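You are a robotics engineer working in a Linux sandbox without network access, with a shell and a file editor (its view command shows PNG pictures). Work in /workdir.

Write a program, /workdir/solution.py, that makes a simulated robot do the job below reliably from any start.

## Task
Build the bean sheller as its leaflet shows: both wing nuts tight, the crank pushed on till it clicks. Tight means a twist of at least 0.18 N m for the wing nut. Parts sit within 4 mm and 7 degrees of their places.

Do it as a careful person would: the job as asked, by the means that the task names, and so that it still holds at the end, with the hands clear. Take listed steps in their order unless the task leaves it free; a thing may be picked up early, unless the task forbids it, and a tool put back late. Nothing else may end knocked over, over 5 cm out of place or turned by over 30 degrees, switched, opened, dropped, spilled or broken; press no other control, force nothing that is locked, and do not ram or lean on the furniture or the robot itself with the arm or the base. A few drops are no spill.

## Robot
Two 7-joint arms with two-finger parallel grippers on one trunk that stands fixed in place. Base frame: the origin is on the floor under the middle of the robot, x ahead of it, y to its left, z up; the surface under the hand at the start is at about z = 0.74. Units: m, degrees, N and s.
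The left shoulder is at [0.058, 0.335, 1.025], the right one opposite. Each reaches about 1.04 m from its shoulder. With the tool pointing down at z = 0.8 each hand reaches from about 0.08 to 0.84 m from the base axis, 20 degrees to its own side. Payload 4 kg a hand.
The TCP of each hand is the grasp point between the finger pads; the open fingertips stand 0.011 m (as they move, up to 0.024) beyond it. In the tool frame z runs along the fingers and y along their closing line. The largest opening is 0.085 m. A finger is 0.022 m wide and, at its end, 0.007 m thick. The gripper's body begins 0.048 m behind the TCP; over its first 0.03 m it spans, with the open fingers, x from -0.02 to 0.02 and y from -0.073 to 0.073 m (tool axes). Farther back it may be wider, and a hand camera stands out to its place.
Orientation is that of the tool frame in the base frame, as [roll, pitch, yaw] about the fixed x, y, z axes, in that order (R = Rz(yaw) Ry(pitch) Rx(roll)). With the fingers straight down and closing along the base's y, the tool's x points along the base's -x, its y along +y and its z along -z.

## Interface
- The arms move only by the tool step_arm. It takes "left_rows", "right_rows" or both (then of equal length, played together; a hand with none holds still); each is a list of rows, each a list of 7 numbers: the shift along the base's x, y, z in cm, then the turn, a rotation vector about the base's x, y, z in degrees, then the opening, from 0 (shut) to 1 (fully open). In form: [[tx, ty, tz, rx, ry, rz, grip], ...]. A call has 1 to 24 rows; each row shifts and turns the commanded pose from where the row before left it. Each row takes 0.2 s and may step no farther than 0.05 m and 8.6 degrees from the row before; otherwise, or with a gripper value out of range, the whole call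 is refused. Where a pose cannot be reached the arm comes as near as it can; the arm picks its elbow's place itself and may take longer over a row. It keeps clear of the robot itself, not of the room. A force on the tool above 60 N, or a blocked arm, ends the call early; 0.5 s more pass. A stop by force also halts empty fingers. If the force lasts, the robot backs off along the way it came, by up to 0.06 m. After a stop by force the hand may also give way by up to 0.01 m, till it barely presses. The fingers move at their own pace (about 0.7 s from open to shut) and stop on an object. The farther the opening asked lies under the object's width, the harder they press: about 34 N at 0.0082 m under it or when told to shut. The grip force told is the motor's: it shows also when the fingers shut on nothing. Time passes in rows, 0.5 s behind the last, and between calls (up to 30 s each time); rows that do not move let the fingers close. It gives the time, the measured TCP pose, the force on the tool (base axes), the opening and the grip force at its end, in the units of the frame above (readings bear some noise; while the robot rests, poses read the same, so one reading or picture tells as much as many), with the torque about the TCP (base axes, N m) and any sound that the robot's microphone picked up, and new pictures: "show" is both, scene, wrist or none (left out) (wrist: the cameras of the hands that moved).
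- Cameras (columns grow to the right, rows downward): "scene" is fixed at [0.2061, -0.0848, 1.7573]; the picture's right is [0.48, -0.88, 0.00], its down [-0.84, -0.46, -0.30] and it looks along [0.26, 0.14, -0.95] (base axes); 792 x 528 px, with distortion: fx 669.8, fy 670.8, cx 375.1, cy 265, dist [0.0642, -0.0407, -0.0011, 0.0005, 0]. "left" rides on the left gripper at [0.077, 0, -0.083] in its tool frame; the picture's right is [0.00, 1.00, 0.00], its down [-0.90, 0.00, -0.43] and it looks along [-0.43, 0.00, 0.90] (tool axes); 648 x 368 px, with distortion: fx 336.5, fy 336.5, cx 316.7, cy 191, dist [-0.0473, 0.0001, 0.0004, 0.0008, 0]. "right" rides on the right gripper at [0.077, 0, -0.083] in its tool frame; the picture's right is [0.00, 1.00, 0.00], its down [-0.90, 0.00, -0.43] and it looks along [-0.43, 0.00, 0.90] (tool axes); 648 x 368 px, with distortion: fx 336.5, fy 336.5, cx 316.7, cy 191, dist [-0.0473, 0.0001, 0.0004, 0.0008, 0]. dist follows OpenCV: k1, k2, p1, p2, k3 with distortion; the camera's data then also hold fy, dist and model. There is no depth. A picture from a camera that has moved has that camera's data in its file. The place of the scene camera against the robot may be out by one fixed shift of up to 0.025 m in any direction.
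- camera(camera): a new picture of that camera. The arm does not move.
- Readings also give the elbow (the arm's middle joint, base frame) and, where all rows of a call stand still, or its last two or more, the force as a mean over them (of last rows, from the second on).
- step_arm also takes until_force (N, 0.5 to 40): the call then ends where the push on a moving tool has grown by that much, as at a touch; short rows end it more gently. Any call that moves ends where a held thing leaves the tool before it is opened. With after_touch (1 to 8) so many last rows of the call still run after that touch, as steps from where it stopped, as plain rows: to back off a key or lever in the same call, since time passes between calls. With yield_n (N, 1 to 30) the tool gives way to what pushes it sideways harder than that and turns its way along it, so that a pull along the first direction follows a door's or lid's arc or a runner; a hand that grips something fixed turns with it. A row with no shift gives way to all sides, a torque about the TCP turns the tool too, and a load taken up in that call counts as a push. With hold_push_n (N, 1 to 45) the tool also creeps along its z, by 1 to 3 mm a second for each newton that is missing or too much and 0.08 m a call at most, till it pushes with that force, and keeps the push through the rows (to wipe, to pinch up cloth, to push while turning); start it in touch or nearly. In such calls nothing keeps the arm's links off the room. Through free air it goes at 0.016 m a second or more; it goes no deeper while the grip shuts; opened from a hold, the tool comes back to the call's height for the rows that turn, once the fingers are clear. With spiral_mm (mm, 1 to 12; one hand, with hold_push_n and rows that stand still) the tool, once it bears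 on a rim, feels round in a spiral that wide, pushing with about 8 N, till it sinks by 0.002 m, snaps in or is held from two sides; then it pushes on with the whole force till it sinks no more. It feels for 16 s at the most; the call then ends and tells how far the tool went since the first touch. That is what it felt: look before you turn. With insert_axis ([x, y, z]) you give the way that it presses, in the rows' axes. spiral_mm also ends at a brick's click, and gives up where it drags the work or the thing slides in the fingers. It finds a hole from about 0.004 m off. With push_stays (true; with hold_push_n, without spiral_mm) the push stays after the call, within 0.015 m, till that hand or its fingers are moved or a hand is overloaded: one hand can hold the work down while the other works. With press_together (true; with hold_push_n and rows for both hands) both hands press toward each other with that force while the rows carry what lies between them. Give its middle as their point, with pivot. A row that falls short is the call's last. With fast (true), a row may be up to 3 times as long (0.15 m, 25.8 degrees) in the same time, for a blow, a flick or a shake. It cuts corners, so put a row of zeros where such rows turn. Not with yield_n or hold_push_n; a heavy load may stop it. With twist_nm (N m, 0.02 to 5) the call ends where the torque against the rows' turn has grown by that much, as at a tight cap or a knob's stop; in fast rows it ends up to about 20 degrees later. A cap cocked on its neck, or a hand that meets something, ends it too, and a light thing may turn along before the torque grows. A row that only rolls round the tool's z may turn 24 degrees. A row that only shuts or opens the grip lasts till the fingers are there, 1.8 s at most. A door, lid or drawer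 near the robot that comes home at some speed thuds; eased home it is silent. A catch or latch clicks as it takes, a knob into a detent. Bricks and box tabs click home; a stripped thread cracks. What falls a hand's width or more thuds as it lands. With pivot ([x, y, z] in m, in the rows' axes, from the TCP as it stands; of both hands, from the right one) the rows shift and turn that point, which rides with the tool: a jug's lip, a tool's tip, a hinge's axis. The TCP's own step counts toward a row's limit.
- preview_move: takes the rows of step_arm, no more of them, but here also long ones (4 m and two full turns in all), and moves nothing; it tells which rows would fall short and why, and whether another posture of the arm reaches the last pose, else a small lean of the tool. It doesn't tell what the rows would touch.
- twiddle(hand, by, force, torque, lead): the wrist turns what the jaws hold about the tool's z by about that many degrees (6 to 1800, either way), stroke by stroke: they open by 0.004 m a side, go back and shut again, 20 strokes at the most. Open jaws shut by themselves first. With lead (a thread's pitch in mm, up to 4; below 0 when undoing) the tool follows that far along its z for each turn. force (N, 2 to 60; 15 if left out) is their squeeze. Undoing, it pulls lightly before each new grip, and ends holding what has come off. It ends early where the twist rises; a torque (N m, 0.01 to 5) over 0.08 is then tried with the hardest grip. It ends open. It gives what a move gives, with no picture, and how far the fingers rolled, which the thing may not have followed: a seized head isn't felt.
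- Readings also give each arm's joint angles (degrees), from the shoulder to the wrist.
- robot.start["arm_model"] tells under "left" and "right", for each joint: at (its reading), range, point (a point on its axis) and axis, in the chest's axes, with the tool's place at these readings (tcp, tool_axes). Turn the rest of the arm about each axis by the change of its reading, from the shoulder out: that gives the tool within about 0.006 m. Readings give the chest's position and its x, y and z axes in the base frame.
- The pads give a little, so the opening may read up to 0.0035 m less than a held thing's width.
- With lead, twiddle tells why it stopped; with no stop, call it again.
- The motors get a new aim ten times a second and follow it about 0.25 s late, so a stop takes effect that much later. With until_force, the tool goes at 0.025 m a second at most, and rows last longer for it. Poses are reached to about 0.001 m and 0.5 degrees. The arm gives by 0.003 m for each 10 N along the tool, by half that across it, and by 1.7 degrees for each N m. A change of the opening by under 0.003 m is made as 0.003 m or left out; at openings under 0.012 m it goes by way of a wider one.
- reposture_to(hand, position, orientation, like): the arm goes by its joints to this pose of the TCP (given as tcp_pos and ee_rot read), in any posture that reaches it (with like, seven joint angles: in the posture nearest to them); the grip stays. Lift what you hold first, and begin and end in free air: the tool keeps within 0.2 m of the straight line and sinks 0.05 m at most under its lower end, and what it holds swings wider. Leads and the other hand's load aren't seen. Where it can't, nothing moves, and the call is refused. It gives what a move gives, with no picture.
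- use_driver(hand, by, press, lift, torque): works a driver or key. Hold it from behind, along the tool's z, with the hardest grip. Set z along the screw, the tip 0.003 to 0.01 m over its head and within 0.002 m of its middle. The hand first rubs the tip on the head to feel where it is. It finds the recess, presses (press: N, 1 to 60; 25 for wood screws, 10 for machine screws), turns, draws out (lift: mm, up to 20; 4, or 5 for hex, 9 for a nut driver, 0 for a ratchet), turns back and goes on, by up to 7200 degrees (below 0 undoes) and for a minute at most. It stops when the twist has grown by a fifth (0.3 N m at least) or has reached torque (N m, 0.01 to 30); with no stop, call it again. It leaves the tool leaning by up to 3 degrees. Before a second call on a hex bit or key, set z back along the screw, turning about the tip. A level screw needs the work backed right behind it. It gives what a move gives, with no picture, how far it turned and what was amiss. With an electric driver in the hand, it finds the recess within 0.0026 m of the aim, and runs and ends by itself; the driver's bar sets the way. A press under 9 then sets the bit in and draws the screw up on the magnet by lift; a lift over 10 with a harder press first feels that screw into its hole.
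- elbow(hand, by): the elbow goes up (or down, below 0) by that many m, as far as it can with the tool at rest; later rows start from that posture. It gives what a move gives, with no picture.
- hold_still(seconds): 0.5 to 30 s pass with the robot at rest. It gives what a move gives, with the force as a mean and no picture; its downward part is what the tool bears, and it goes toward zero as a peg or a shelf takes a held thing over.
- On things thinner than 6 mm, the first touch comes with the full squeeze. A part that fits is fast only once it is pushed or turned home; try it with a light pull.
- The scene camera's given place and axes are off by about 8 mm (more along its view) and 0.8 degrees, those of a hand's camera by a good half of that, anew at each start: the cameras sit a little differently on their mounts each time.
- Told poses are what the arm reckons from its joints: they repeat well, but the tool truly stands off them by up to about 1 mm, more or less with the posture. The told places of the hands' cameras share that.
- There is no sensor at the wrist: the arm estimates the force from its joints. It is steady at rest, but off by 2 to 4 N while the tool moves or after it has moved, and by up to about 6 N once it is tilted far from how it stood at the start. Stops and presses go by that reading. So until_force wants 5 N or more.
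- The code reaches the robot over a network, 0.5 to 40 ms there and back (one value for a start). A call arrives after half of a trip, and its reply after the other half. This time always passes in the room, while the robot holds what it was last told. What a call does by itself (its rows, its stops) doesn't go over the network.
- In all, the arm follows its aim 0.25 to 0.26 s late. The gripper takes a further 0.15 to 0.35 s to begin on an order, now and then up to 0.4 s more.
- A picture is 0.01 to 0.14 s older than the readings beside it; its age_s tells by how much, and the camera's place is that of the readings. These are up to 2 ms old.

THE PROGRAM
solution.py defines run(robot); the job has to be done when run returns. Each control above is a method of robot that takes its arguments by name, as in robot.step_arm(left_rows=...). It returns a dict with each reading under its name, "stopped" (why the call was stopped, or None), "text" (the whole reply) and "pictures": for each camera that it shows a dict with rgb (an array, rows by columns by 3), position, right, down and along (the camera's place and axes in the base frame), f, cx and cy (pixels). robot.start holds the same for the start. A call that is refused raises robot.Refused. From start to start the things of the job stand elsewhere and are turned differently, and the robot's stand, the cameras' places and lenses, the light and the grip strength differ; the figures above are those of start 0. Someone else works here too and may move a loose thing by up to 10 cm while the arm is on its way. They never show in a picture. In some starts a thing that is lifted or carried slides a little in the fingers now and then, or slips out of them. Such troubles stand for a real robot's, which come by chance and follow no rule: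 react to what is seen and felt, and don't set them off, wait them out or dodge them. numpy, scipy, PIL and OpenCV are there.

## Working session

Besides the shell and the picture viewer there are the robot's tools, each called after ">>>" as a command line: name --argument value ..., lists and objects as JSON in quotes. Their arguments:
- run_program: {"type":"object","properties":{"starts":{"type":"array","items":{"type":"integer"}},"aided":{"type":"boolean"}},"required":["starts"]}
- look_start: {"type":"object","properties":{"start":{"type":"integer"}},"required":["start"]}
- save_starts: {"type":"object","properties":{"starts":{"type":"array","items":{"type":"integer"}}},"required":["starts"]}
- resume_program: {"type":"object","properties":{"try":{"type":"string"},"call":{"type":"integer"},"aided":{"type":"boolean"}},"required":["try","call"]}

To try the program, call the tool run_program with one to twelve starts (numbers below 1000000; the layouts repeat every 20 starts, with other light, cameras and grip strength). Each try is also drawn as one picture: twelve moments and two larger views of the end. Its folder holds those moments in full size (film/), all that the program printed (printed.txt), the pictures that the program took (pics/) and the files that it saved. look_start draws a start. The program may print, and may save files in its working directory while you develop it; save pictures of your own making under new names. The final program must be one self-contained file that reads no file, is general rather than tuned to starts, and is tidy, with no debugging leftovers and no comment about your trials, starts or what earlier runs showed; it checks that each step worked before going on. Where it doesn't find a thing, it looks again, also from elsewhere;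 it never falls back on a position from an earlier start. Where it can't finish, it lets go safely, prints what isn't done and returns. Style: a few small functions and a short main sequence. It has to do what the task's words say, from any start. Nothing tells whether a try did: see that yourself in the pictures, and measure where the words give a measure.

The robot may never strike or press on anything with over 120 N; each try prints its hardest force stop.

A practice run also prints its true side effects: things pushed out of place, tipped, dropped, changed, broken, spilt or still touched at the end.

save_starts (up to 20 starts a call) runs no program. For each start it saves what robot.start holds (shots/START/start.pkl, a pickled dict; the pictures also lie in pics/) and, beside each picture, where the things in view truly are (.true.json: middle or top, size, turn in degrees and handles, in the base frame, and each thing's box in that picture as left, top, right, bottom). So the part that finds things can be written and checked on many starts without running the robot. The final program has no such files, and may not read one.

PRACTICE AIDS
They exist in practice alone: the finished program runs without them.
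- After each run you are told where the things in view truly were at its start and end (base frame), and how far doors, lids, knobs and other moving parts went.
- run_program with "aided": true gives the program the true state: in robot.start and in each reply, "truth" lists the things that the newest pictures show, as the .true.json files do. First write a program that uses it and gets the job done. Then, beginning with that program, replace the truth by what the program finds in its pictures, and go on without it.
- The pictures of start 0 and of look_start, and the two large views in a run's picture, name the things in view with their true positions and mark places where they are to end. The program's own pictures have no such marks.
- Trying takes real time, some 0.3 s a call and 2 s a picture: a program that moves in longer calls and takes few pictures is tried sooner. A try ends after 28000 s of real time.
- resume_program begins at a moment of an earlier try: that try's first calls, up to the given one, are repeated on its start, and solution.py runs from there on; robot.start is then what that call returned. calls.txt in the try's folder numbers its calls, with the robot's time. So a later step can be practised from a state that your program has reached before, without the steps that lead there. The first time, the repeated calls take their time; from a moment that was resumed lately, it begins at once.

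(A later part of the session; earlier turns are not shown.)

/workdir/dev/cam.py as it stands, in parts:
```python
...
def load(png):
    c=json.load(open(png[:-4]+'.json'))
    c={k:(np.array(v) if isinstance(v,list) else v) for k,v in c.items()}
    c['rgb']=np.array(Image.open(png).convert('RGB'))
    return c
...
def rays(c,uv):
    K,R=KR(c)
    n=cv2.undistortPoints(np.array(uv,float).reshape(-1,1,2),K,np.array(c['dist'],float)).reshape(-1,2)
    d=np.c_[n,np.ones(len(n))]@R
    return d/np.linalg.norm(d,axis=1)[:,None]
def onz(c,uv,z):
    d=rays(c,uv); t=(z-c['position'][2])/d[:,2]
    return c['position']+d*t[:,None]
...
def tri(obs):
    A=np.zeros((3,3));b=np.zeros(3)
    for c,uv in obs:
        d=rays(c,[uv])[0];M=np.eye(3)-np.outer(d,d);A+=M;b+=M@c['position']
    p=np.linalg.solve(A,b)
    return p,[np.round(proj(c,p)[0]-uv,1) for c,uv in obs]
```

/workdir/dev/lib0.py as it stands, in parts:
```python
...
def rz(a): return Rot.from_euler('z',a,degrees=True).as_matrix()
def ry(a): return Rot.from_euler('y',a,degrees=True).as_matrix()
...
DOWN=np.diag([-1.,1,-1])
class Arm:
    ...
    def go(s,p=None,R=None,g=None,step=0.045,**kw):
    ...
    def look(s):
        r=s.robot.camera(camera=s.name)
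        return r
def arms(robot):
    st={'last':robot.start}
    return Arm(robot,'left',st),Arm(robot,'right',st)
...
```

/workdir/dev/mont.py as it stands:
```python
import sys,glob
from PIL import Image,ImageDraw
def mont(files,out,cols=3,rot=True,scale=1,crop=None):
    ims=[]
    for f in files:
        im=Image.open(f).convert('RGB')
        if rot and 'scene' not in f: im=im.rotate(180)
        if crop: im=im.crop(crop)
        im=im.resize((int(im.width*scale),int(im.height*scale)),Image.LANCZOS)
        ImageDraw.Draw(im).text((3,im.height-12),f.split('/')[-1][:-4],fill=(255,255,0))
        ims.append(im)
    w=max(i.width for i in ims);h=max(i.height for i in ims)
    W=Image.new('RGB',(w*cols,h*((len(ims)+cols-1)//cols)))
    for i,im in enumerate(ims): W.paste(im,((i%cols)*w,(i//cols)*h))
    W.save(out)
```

>>> run_program --starts '[0]' --aided true

```text
start 0: the program ran to its end; ended at 106 s after 81 calls; force stops 0; side effects: none; picture: runs/004_start0/film.png
truly, at the start (base frame, m): side frame middle [0.573, 0.23, 0.811], turned -90.0 degrees; brass bearing middle [0.556, -0.162, 0.76], turned -20.0 degrees; white bearing middle [0.56, -0.098, 0.767], turned 118.0 degrees; black bearing middle [0.589, -0.282, 0.764], turned 165.0 degrees; red buffer middle [0.639, -0.23, 0.748], turned 11.0 degrees; side frame middle [0.573, 0.29, 0.811], turned -90.0 degrees; brass bearing middle [0.642, -0.298, 0.755], turned -112.0 degrees; white bearing middle [0.526, -0.205, 0.767], turned -90.0 degrees; black bearing middle [0.57, -0.234, 0.764], turned 97.0 degrees; red buffer middle [0.671, -0.242, 0.748], turned 93.0 degrees; black roller middle [0.477, 0.347, 0.772], turned 0.0 degrees; white roller middle [0.407,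 0.336, 0.772], turned 0.0 degrees; feed chute middle [0.666, 0.436, 0.774], turned -21.0 degrees; gear guard middle [0.672, 0.34, 0.795], turned 163.0 degrees; top plate middle [0.333, 0.335, 0.765], turned -90.0 degrees; pod pan middle [0.318, 0.035, 0.765], turned -22.0 degrees
truly, at the end (base frame, m): side frame middle [0.573, 0.23, 0.811], turned -90.0 degrees; brass bearing middle [0.556, -0.162, 0.76], turned -20.0 degrees; white bearing middle [0.56, -0.098, 0.767], turned 118.0 degrees; black bearing middle [0.589, -0.282, 0.764], turned 165.0 degrees; red buffer middle [0.639, -0.23, 0.748], turned 11.0 degrees; side frame middle [0.573, 0.29, 0.811], turned -90.0 degrees; brass bearing middle [0.642, -0.298, 0.755], turned -112.0 degrees; white bearing middle [0.526, -0.205, 0.767], turned -90.0 degrees; black bearing middle [0.57, -0.234, 0.764], turned 97.0 degrees; red buffer middle [0.671, -0.242, 0.748], turned 93.0 degrees; black roller middle [0.477, 0.347, 0.772], turned 0.0 degrees; white roller middle [0.407, 0.336, 0.772], turned 0.0 degrees; feed chute middle [0.666, 0.436, 0.774], turned -21.0 degrees; gear guard middle [0.672, 0.34, 0.795], turned 163.0 degrees; top plate middle [0.333, 0.335, 0.765], turned -90.0 degrees; pod pan middle [0.318, 0.035, 0.765], turned -22.0 degrees
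.0851 j [-28.0, 69.3, -85.0, 99.2, 82.9, 75.3, 118.8]
   PIC bearings 60 -20
right go [ 0.5943 -0.2413  0.8403] err [ 0.0512  0.2476 -0.2043] [ 0.1 -0.1  0.1] None F [0.5, -0.7, -0.6] w 0.0851 j [-18.3, 65.1, -74.9, 89.9, 77.9, 83.1, 62.4]
   PIC bearings -50 -15
right go [ 0.6142 -0.284   0.8403] err [-12.0282  41.779    8.8957] [-0.2  1.8 92.6] stopped in row 9 (right hand): the arm was blocked (upper arm on something outside); the commanded pose is now the measured one F [0.3, -0.8, -0.2] w 0.0851 j [-29.4, 64.2, -79.2, 98.5, 80.4, 69.1, 119.4]
   PIC bearings 100 -15
right go [ 0.388  -0.145   0.8372] err [-0.2133  0.9     0.4303] [-0.   0.3 -0.1] None F [0.1, -1.1, -0.3] w 0.0851 j [-15.1, 69.8, -78.9, 93.5, 46.3, 85.8, 109.0]
   PIC crank 0 25
right go [ 0.3339 -0.145   0.8415] err [ 0.0001 -1.     -0.0058] [-0.1 -0.2  0.2] None F [-0.4, -1.2, -2.0] w 0.0851 j [-6.8, 40.8, -72.7, 134.6, 74.9, 53.6, 61.7]
   PIC crank 0 -15
right go [ 0.355  -0.1791  0.8367] err [-2.1     9.6646  6.5205] [ 3.3 -0.5 26.6] stopped in row 10 (right hand): the arm was blocked (upper arm on something outside); the commanded pose is now the measured one F [1.0, -1.0, -1.1] w 0.0851 j [-38.5, 56.7, -88.0, 138.7, 83.4, 46.9, 140.1]
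   PIC crank 90 -25
right go [ 0.3412 -0.121   0.8394] err [ 0.5439 -0.1783  0.0244] [0.2 0.  0.1] None F [0.7, -1.5, -0.9] w 0.0851 j [15.0, 43.8, -57.0, 115.9, 56.9, 68.5, 15.1]
   PIC crank -60 -20
right go [ 0.4112 -0.353   0.8122] err [-18.4017  70.4     11.9231] [ 7.  12.4 16.9] stopped in row 9 (right hand): the arm was blocked (upper arm on something outside); the commanded pose is now the measured one F [-0.8, -0.5, -0.4] w 0.0851 j [-35.1, 58.9, -74.2, 111.2, 52.5, 72.8, 99.9]
   PIC nut 0 25
right go [ 0.3699 -0.353   0.8213] err [1.3047 5.5    0.1885] [ 0.6 -2.   0.9] stopped in row 5 (right hand): the arm was blocked (upper arm on something outside); the commanded pose is now the measured one F [-0.6, -0.3, -1.1] w 0.0851 j [-54.5, 50.7, -80.7, 140.2, 83.7, 54.0, 94.6]
   PIC nut 0 -15
right go [ 0.3748 -0.3713  0.819 ] err [ 0.0348 29.6452  6.2274] [ 8.6 -8.4 75.5] stopped in row 2 (right hand): the arm was blocked (upper arm on something outside); the commanded pose is now the measured one F [-0.8, 0.2, -0.1] w 0.0851 j [-54.5, 47.8, -78.8, 140.2, 83.8, 49.4, 100.2]
   PIC nut 80 -25
right go [ 0.3748 -0.3417  1.    ] err [ 0.   0.2 -0.4] [0. 0. 0.] None F [-0.9, -0.5, -1.2] w 0.0851 j [-74.9, 40.7, -114.2, 121.2, 48.5, 72.1, 128.9]
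```

```bash
cd /workdir/runs/004_start0; tail -n +2 printed.txt | grep -v PIC | cut -c1-230 | grep -n stopped; ls pics | grep png | tr '\n' ' '; cd /workdir/dev; python3 -c "
from mont import *
f=sorted(glob.glob('../runs/004_start0/pics/*left.png'))[1:]
mont(f[:9],'../pics/a.png');mont(f[9:],'../pics/b.png')
f=sorted(glob.glob('../runs/004_start0/pics/*right.png'))[1:]
mont(f,'../pics/c.png')
"
```

```text
34:right go [ 0.5857 -0.26    0.8403] err [-1.851  15.5    -4.4043] [ 0.2 -2.2 -1.5] stopped in row 6 (right hand): the arm was blocked (upper arm on something outside); the commanded pose is now the measured one F [0.0, -0.4, -0.3] 
35:right go [ 0.5944 -0.2871  0.8379] err [-8.7724 67.2679  4.5234] [ 3.8 -4.7 49.8] stopped in row 3 (right hand): the arm was blocked (upper arm on something outside); the commanded pose is now the measured one F [0.2, 0.0, -0.8] w
37:right go [ 0.6142 -0.284   0.8403] err [-12.0282  41.779    8.8957] [-0.2  1.8 92.6] stopped in row 9 (right hand): the arm was blocked (upper arm on something outside); the commanded pose is now the measured one F [0.3, -0.8, -0.
40:right go [ 0.355  -0.1791  0.8367] err [-2.1     9.6646  6.5205] [ 3.3 -0.5 26.6] stopped in row 10 (right hand): the arm was blocked (upper arm on something outside); the commanded pose is now the measured one F [1.0, -1.0, -1.1]
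42:right go [ 0.4112 -0.353   0.8122] err [-18.4017  70.4     11.9231] [ 7.  12.4 16.9] stopped in row 9 (right hand): the arm was blocked (upper arm on something outside); the commanded pose is now the measured one F [-0.8, -0.5, -0
43:right go [ 0.3699 -0.353   0.8213] err [1.3047 5.5    0.1885] [ 0.6 -2.   0.9] stopped in row 5 (right hand): the arm was blocked (upper arm on something outside); the commanded pose is now the measured one F [-0.6, -0.3, -1.1] w 
44:right go [ 0.3748 -0.3713  0.819 ] err [ 0.0348 29.6452  6.2274] [ 8.6 -8.4 75.5] stopped in row 2 (right hand): the arm was blocked (upper arm on something outside); the commanded pose is now the measured one F [-0.8, 0.2, -0.1] 
000_left.png 000_right.png 000_scene.png 003_left.png 006_left.png 008_left.png 011_left.png 013_left.png 017_left.png 020_left.png 022_left.png 026_left.png 028_left.png 030_left.png 034_left.png 036_left.png 039_left.png 041_left.png 045_left.png 047_left.png 051_left.png 053_left.png 058_right.png 060_right.png 063_right.png 065_right.png 068_right.png 070_right.png 072_right.png 075_right.png 077_right.png 080_right.png 082_right.png 084_right.png 087_right.png 089_right.png 092_right.png 094_right.png 096_right.png 
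```

View /workdir/pics/a.png

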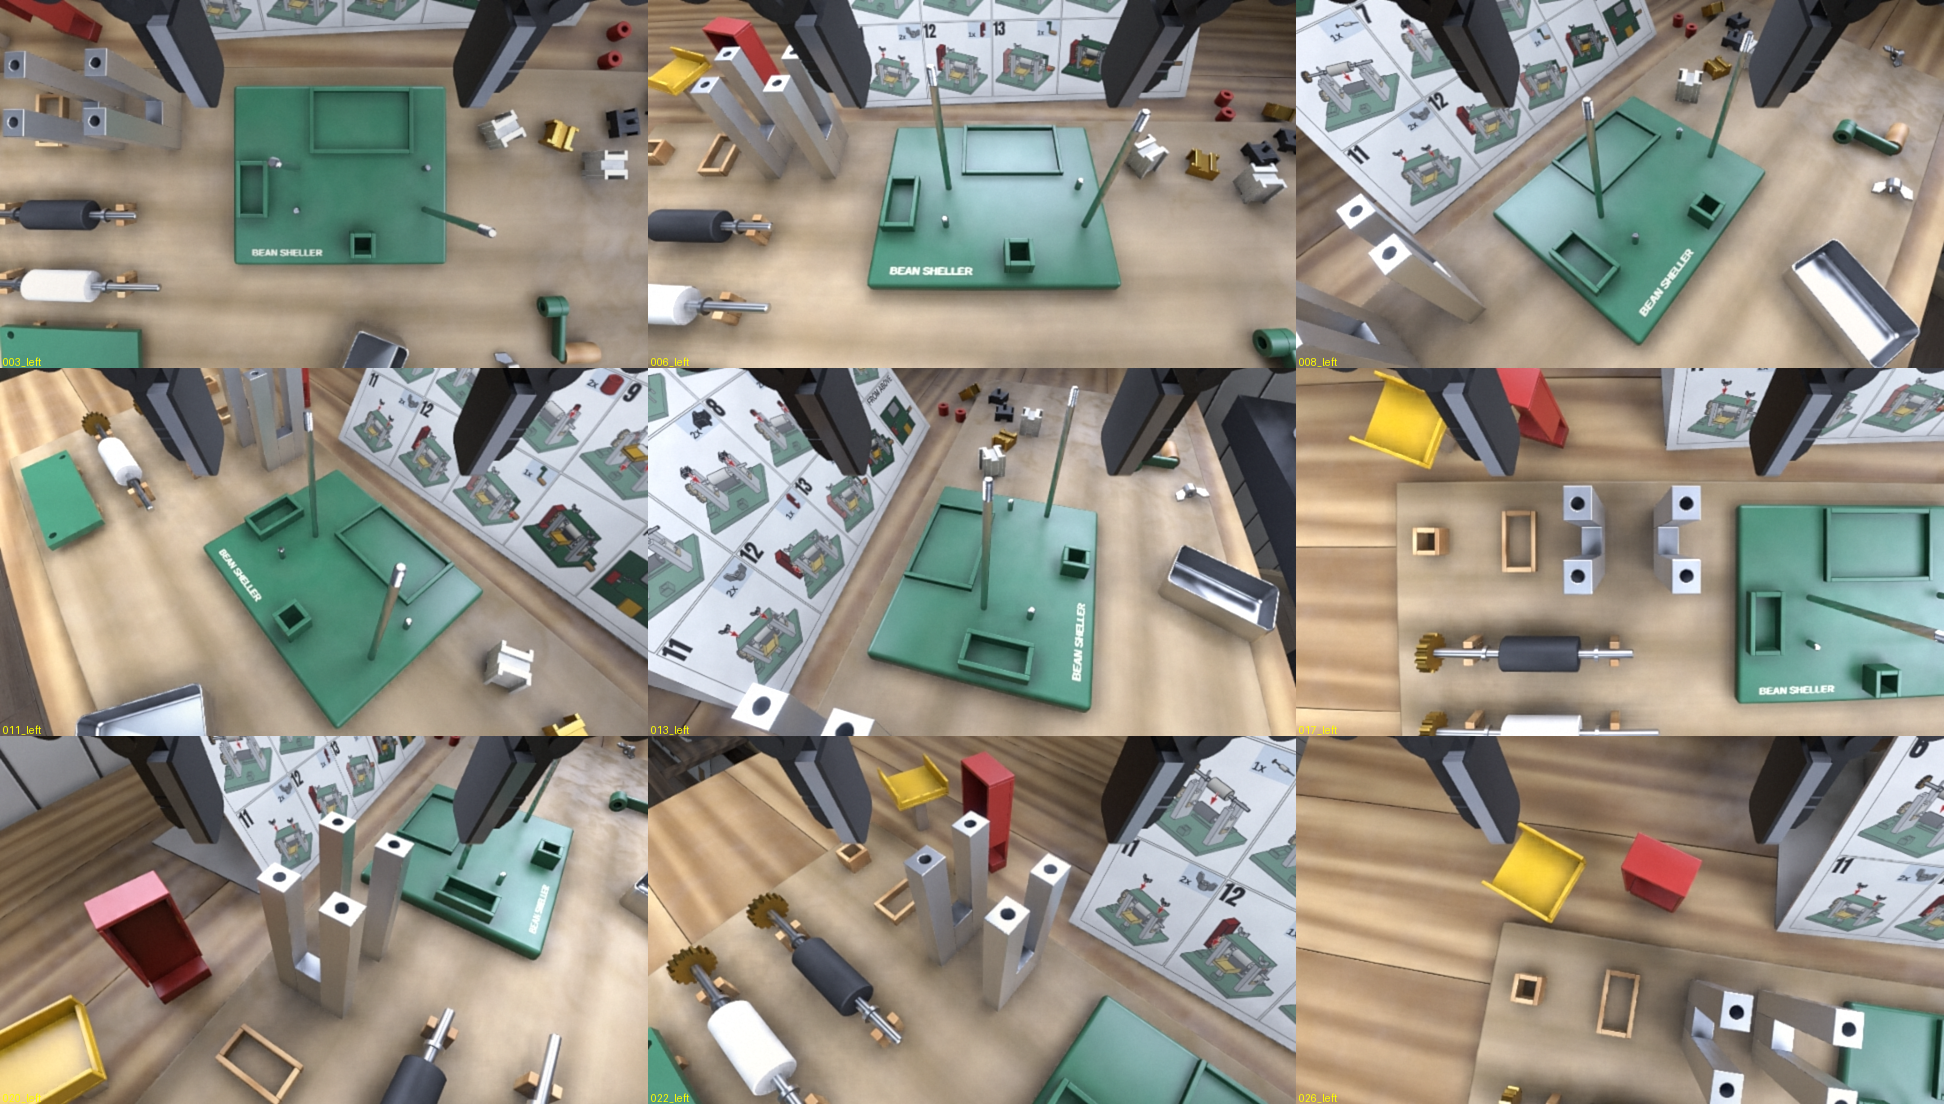

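View /workdir/pics/b.png

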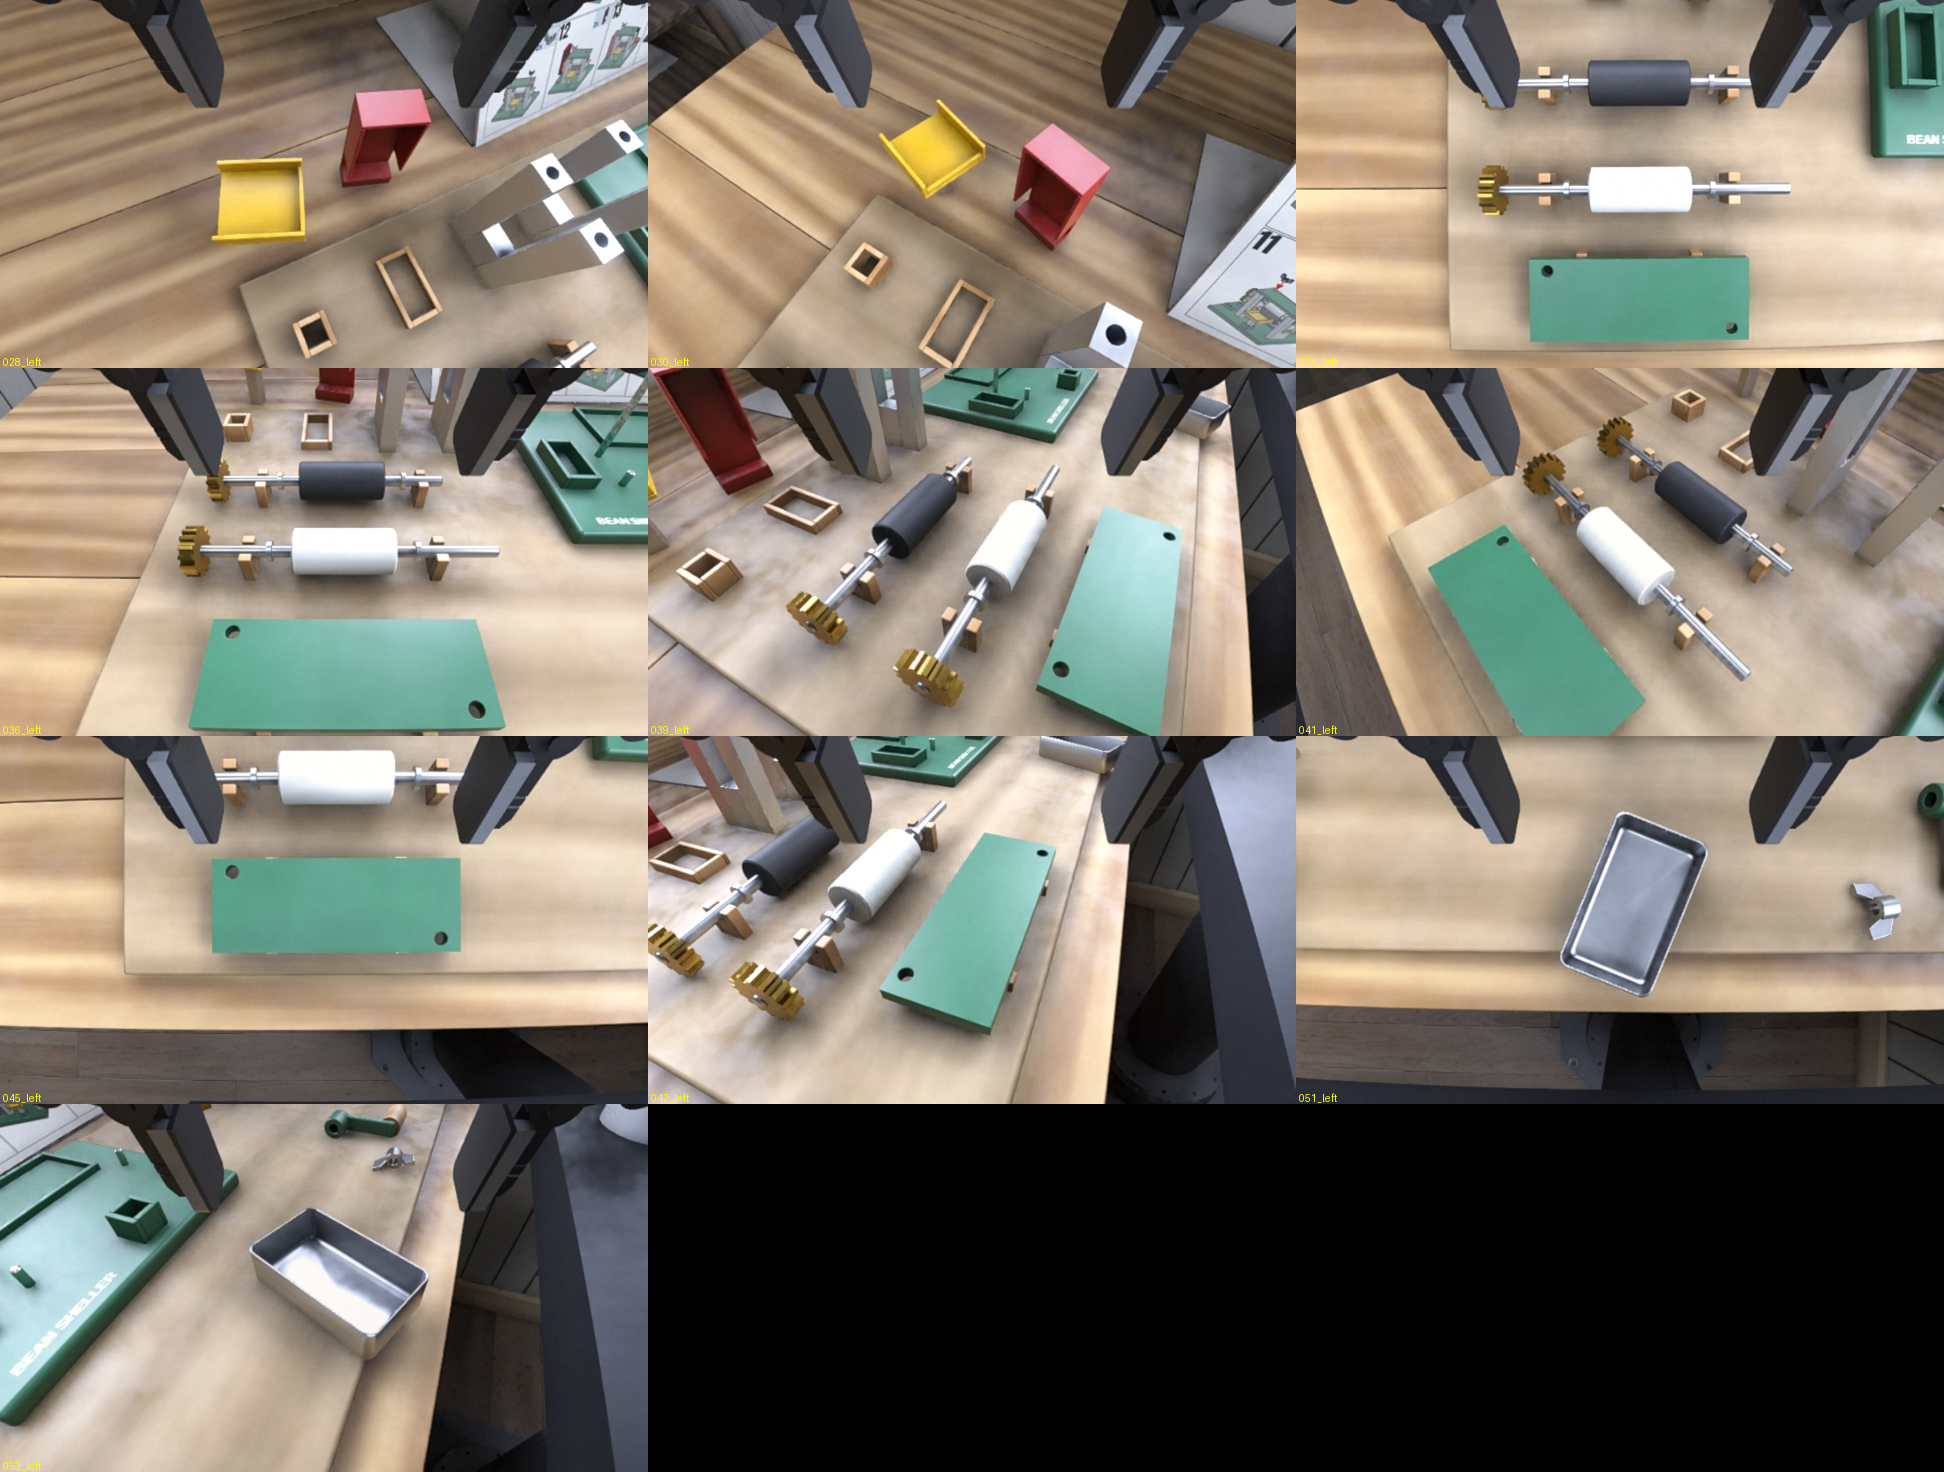

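View /workdir/pics/c.png

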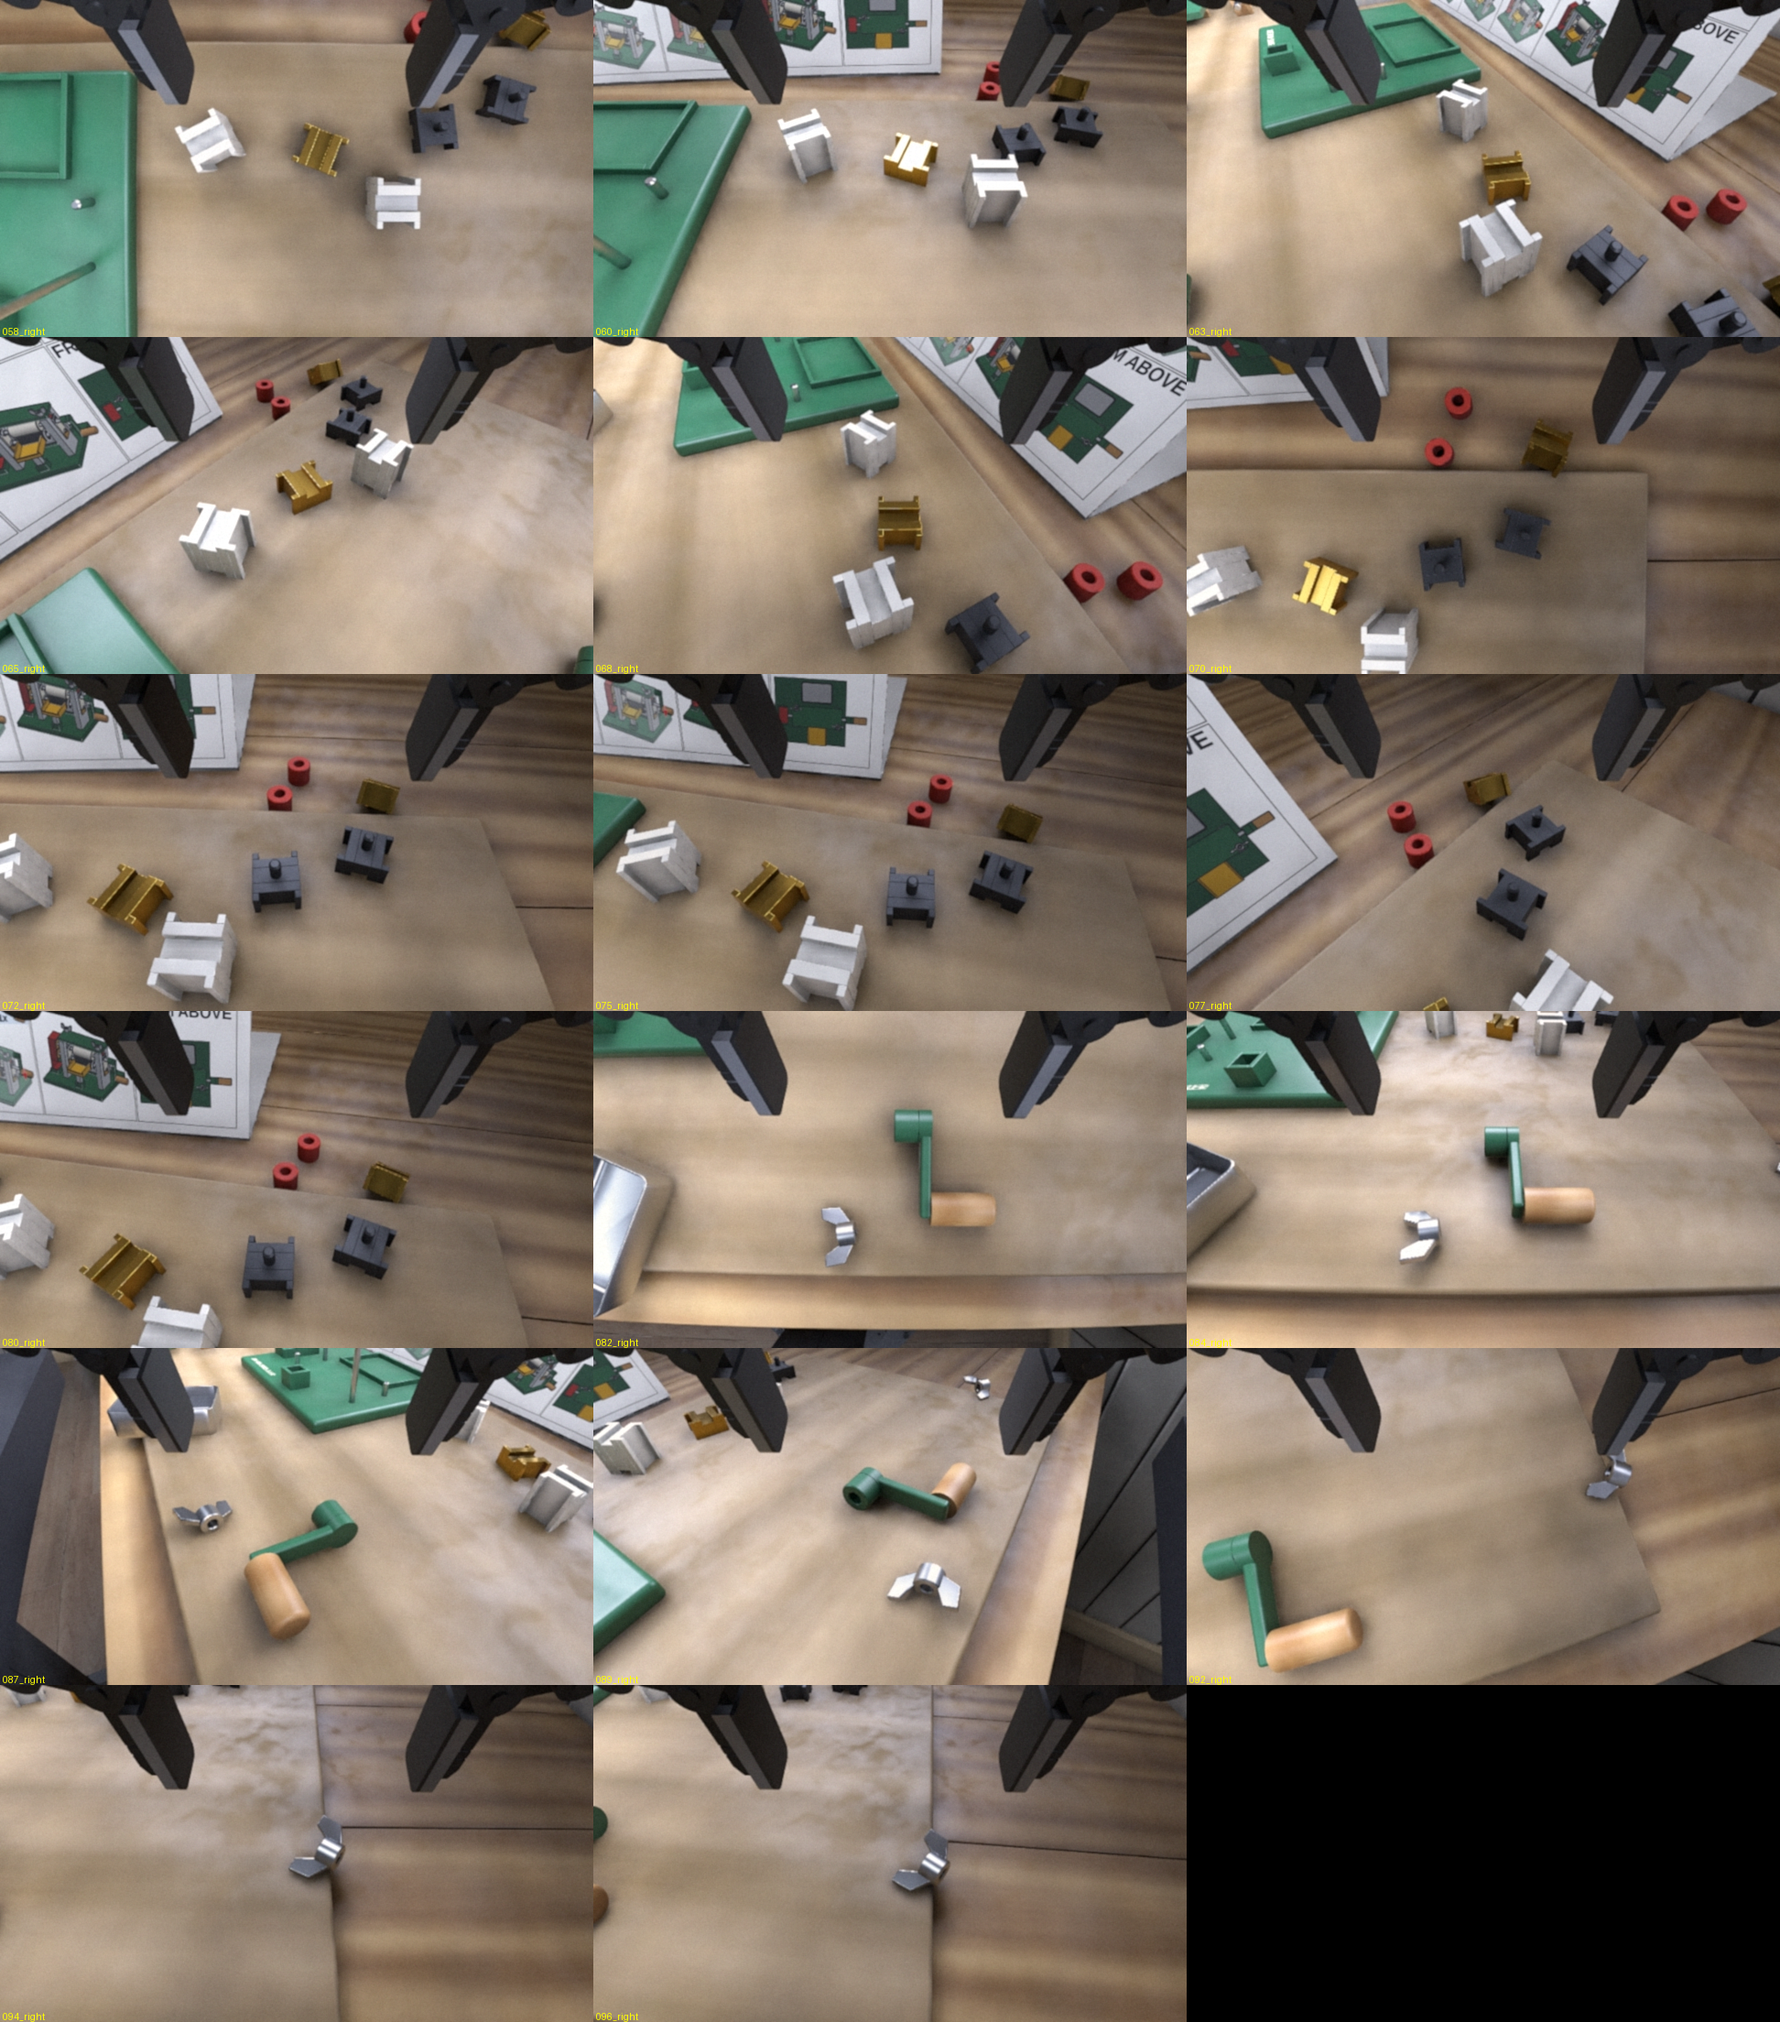

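```bash
cd /workdir/dev; python3 -c "
from mont import *
mont([f'../shots/{s}/pics/000_scene.png' for s in (9,10,11,12,13,14,16,17,19)],'../pics/a.png',scale=0.75)
"
cat > e3.py <<'EOF'
def run(robot):
    L,Rr=arms(robot)
    L.go([0.45,0.15,1.15],rz(-90)@ry(-45)@DOWN);L.look()
    L.go([0.35,0.15,1.25],rz(-90)@ry(-65)@DOWN);L.look()
    L.go([0.40,0.35,1.15],DOWN)
    Rr.go([0.45,-0.1,1.15],rz(90)@ry(-45)@DOWN);Rr.look()
    Rr.go([0.45,-0.2,1.15],rz(0)@ry(-55)@DOWN);Rr.look()
    r=robot.preview_move(right_rows=[[10,-20,-30,0,0,0,1]]);print(r)
    r=robot.elbow(hand='right',by=0.1);print(r['text'])
EOF
cat lib0.py e3.py > ../solution.py
```

```text
(no output)
```

View /workdir/pics/a.png

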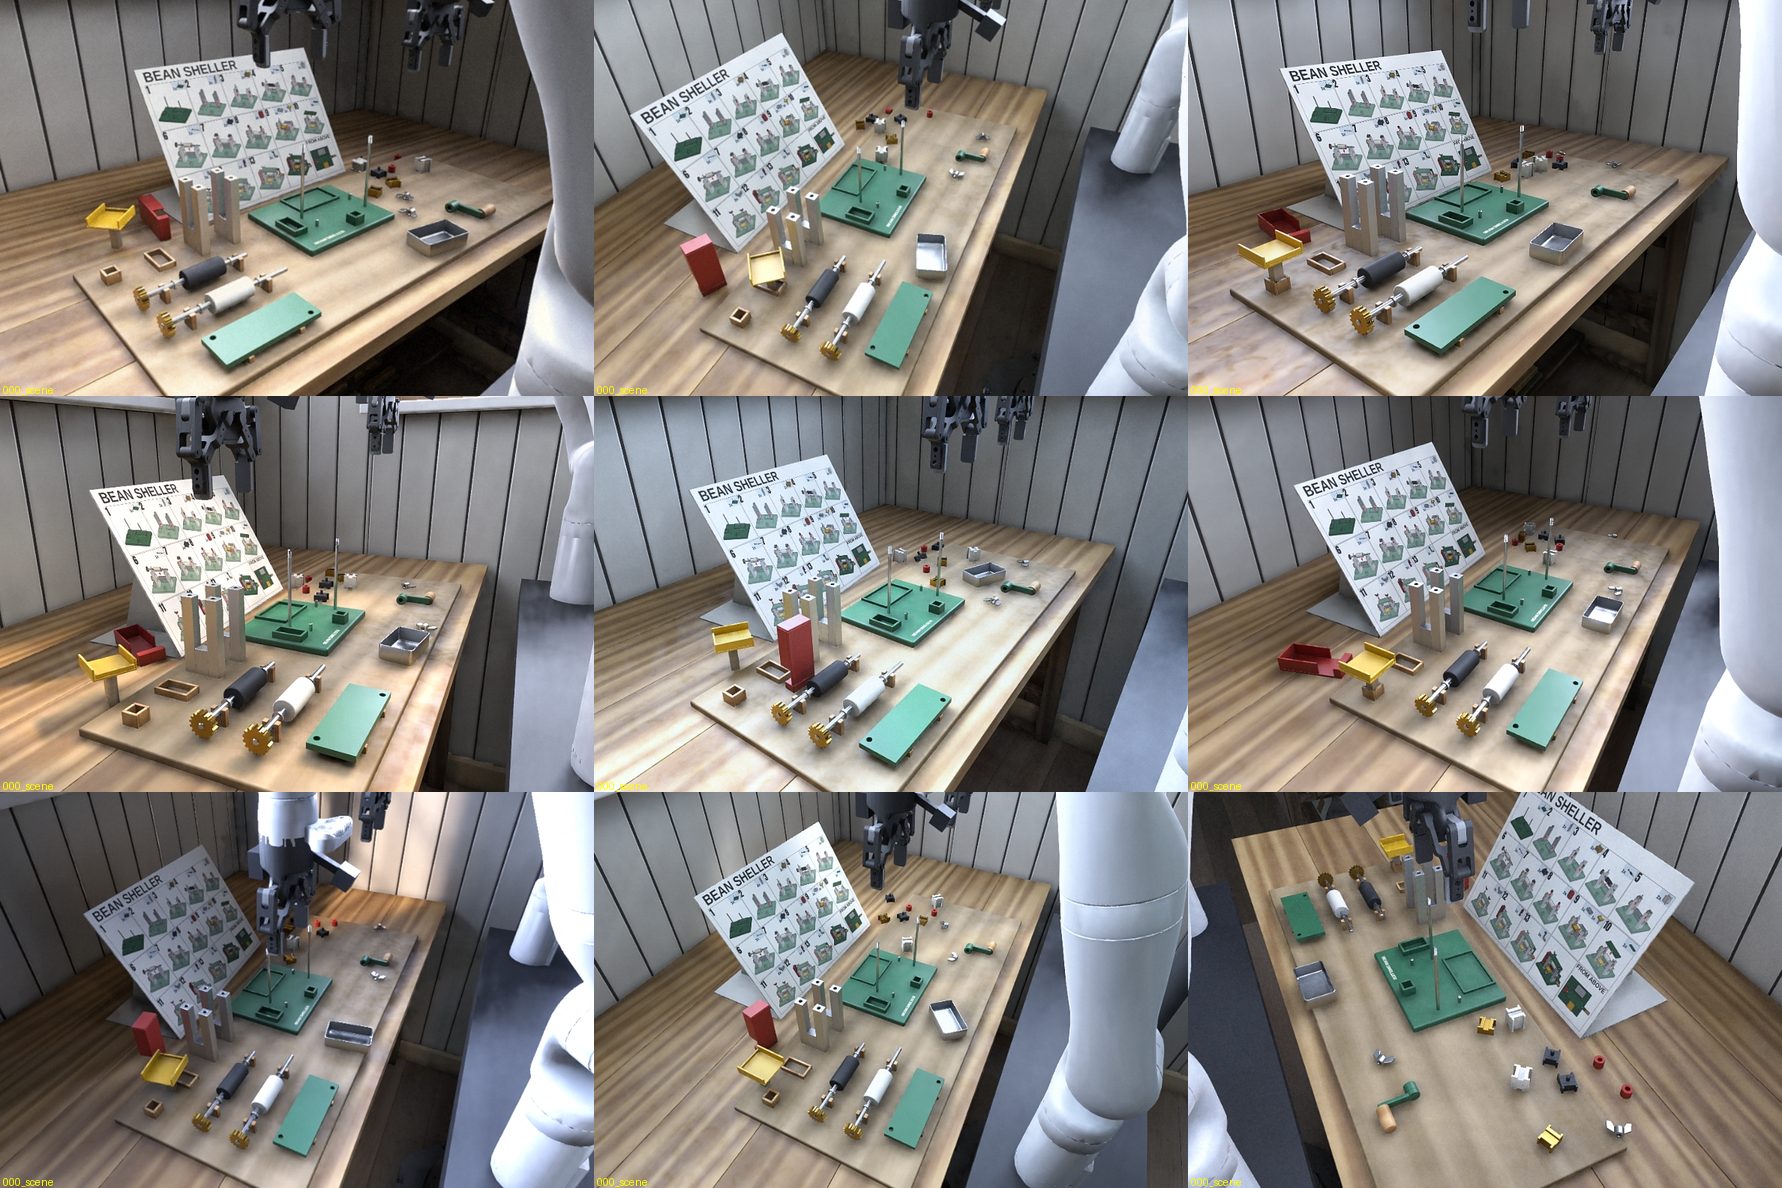

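>>> run_program --starts '[0]'

```text
start 0: the program ran to its end; ended at 15 s after 11 calls; force stops 0; side effects: none; picture: runs/005_start0/film.png
truly, at the start (base frame, m): side frame middle [0.573, 0.23, 0.811], turned -90.0 degrees; brass bearing middle [0.556, -0.162, 0.76], turned -20.0 degrees; white bearing middle [0.56, -0.098, 0.767], turned 118.0 degrees; black bearing middle [0.589, -0.282, 0.764], turned 165.0 degrees; red buffer middle [0.639, -0.23, 0.748], turned 11.0 degrees; side frame middle [0.573, 0.29, 0.811], turned -90.0 degrees; brass bearing middle [0.642, -0.298, 0.755], turned -112.0 degrees; white bearing middle [0.526, -0.205, 0.767], turned -90.0 degrees; black bearing middle [0.57, -0.234, 0.764], turned 97.0 degrees; red buffer middle [0.671, -0.242, 0.748], turned 93.0 degrees; black roller middle [0.477, 0.347, 0.772], turned 0.0 degrees; white roller middle [0.407, 0.336, 0.772], turned 0.0 degrees; feed chute middle [0.666, 0.436, 0.774], turned -21.0 degrees; gear guard middle [0.672, 0.34, 0.795], turned 163.0 degrees; top plate middle [0.333, 0.335, 0.765], turned -90.0 degrees; pod pan middle [0.318, 0.035, 0.765], turned -22.0 degrees
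truly, at the end (base frame, m): side frame middle [0.573, 0.23, 0.811], turned -90.0 degrees; white bearing middle [0.56, -0.098, 0.767], turned 118.0 degrees; red buffer middle [0.639, -0.23, 0.748], turned 11.0 degrees; side frame middle [0.573, 0.29, 0.811], turned -90.0 degrees; brass bearing middle [0.642, -0.298, 0.755], turned -112.0 degrees; white bearing middle [0.526, -0.205, 0.767], turned -90.0 degrees; black bearing middle [0.57, -0.234, 0.764], turned 97.0 degrees; red buffer middle [0.671, -0.242, 0.748], turned 93.0 degrees; black roller middle [0.477, 0.347, 0.772], turned 0.0 degrees; white roller middle [0.407, 0.336, 0.772], turned 0.0 degrees; feed chute middle [0.666, 0.436, 0.774], turned -21.0 degrees; gear guard middle [0.672, 0.34, 0.795], turned 163.0 degrees; top plate middle [0.333, 0.335, 0.765], turned -90.0 degrees; pod pan middle [0.318, 0.035, 0.765], turned -22.0 degrees; wing nut middle [0.316, -0.112, 0.759], turned -171.0 degrees; sheller crank middle [0.358, -0.175, 0.762], turned -180.0 degrees
left go [0.45 0.15 1.15] err [-1.   0.5 -2.5] [-0.8 -1.1 -2.6] None F [1.6, 1.6, 0.7] w 0.0851 j [-15.6, 84.2, -163.0, 91.6, 73.4, 117.4, 175.2]
left go [0.35 0.15 1.25] err [-1.   0.6  0.1] [-0.3  0.2  0. ] None F [0.3, -1.2, 1.9] w 0.0851 j [-29.6, 80.1, -165.0, 101.6, 58.1, 91.4, 169.4]
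left go [0.4  0.35 1.15] err [-0.4 -0.5 -0.3] [ 0.   0.  -0.1] None F [0.2, 0.0, 1.6] w 0.0851 j [-58.7, 37.5, -108.5, 82.3, 37.2, 107.3, 138.4]
right go [ 0.45 -0.1   1.15] err [  4.5 -51.2 -36.9] [ 11.6 -10.   26.6] stopped in row 11 (right hand): the arm was blocked; the commanded pose is now the measured one F [1.0, -1.2, -1.5] w 0.0851 j [-44.9, 55.1, -117.2, 95.5, 46.2, 76.7, 174.2]
right go [ 0.45 -0.2   1.15] err [0.9 0.2 0.5] [0.2 0.  0.1] None F [0.5, 0.5, -0.3] w 0.0851 j [-81.0, 19.5, -137.7, 123.0, 73.1, 58.0, 90.1]
{'stopped': None, 'text': 'right hand would fall short: row 1 (row 1: joint 4 at its end (1 is at the shoulder); short by 0.151 m and 0.0 degrees; another posture of the arm reaches the last pose)', 'right hand would fall short': 'row 1 (row 1: joint 4 at its end (1 is at the shoulder); short by 0.151 m and 0.0 degrees; another posture of the arm reaches the last pose)', 'pictures': {}}
time_s: 15.0
left_tcp_pos: [0.3998, 0.3494, 1.1498]
left_ee_rot: [-179.9, 0.2, -180.0]
left_ft_force: [-0.3, 1.2, 1.5]
left_wrist_torque: [-0.08, 0.02, -0.1]
left_gripper_width: 0.0851
left_grip_force: 0.0
left_joint angles: [-58.8, 37.6, -108.7, 82.4, 37.3, 107.2, 138.4]
left_elbow: [0.1791, 0.552, 1.362]
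right_tcp_pos: [0.4508, -0.1998, 1.1501]
right_ee_rot: [-179.5, 55.0, -179.6]
right_ft_force: [0.2, 0.8, 0.1]
right_wrist_torque: [-0.26, 0.16, 0.07]
right_gripper_width: 0.0851
right_grip_force: 0.0
right_joint angles: [-92.1, 17.4, -144.0, 123.2, 70.4, 52.6, 92.9]
right_elbow: [0.039, -0.4511, 1.427]
right hand out of reach, approached as far as the arm can: row 1
chest position: [0.0, 0.0001, 1.0248]
chest axes: [[1.0, 0.0, 0.0], [0.0, 1.0, 0.0], [0.0, 0.0, 1.0]]
hardest press of base, trunk or arm so far: 32 N
stops so far: 1
```

```bash
cd /workdir/dev; python3 -c "
from mont import *
f=sorted(glob.glob('../runs/005_start0/pics/*.png'))[3:]
print(f)
mont(f,'../pics/a.png',cols=2)
"
```

```text
['../runs/005_start0/pics/002_left.png', '../runs/005_start0/pics/004_left.png', '../runs/005_start0/pics/008_right.png', '../runs/005_start0/pics/011_right.png']
```

View /workdir/pics/a.png

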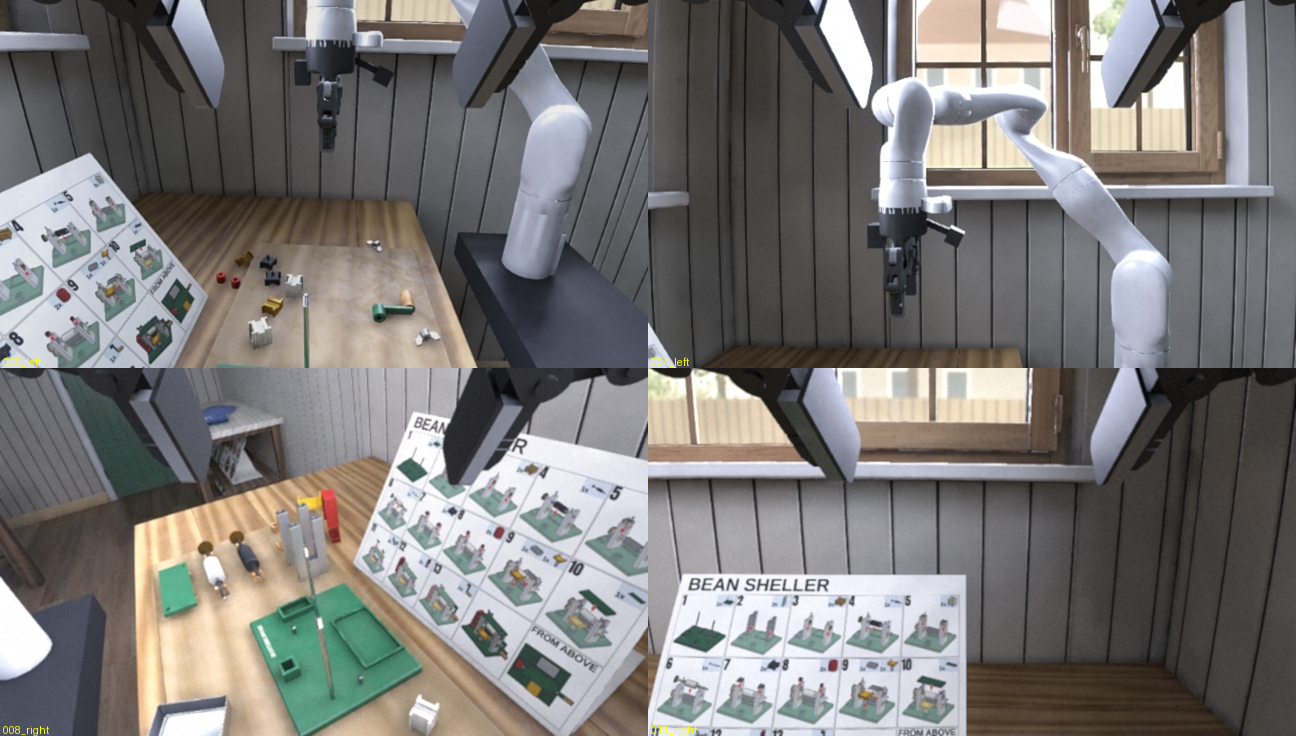

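```bash
cd /workdir/dev; python3 -c "
from cam import *
np.set_printoptions(precision=3,suppress=True)
a=load('../runs/005_start0/pics/002_left.png');b=load('../runs/005_start0/pics/004_left.png');c=load('../runs/005_start0/pics/011_right.png');d=load('../runs/005_start0/pics/008_right.png')
F=lambda x,y:(647-x,367-y)
p,e=tri([(a,F(273,38)),(b,F(223,188))]);print('sill',p,e)
print('table corners',onz(a,[F(412,202),F(138,193),F(470,360)],0.74),onz(b,[F(371,349)],0.74),onz(c,[F(515,297)],0.74),onz(d,[F(136,156),F(375,90)],0.74))
r=rays(b,[F(626,187),F(626,197),F(223,198)]);print([b['position']+x*(p[1]-b['position'][1])/x[1] for x in r])
print('stand',onz(a,[F(459,234)],0.74))
print('mat',onz(a,[F(265,243),F(415,247)],0.752))
"
```

```text
sill [ 0.629 -0.615  1.186] [array([0.5, 0.9]), array([-0.5, -0.8])]
table corners [[ 0.238 -0.655  0.74 ]
 [ 1.071 -0.644  0.74 ]
 [ 0.251 -0.102  0.74 ]] [[ 0.24  -0.661  0.74 ]] [[ 1.031 -0.623  0.74 ]] [[0.247 0.776 0.74 ]
 [1.032 0.716 0.74 ]]
[array([-0.449, -0.615,  1.186]), array([-0.449, -0.615,  1.159]), array([ 0.631, -0.615,  1.162])]
stand [[ 0.154 -0.473  0.74 ]]
mat [[ 0.613 -0.378  0.752]
 [ 0.28  -0.387  0.752]]
```

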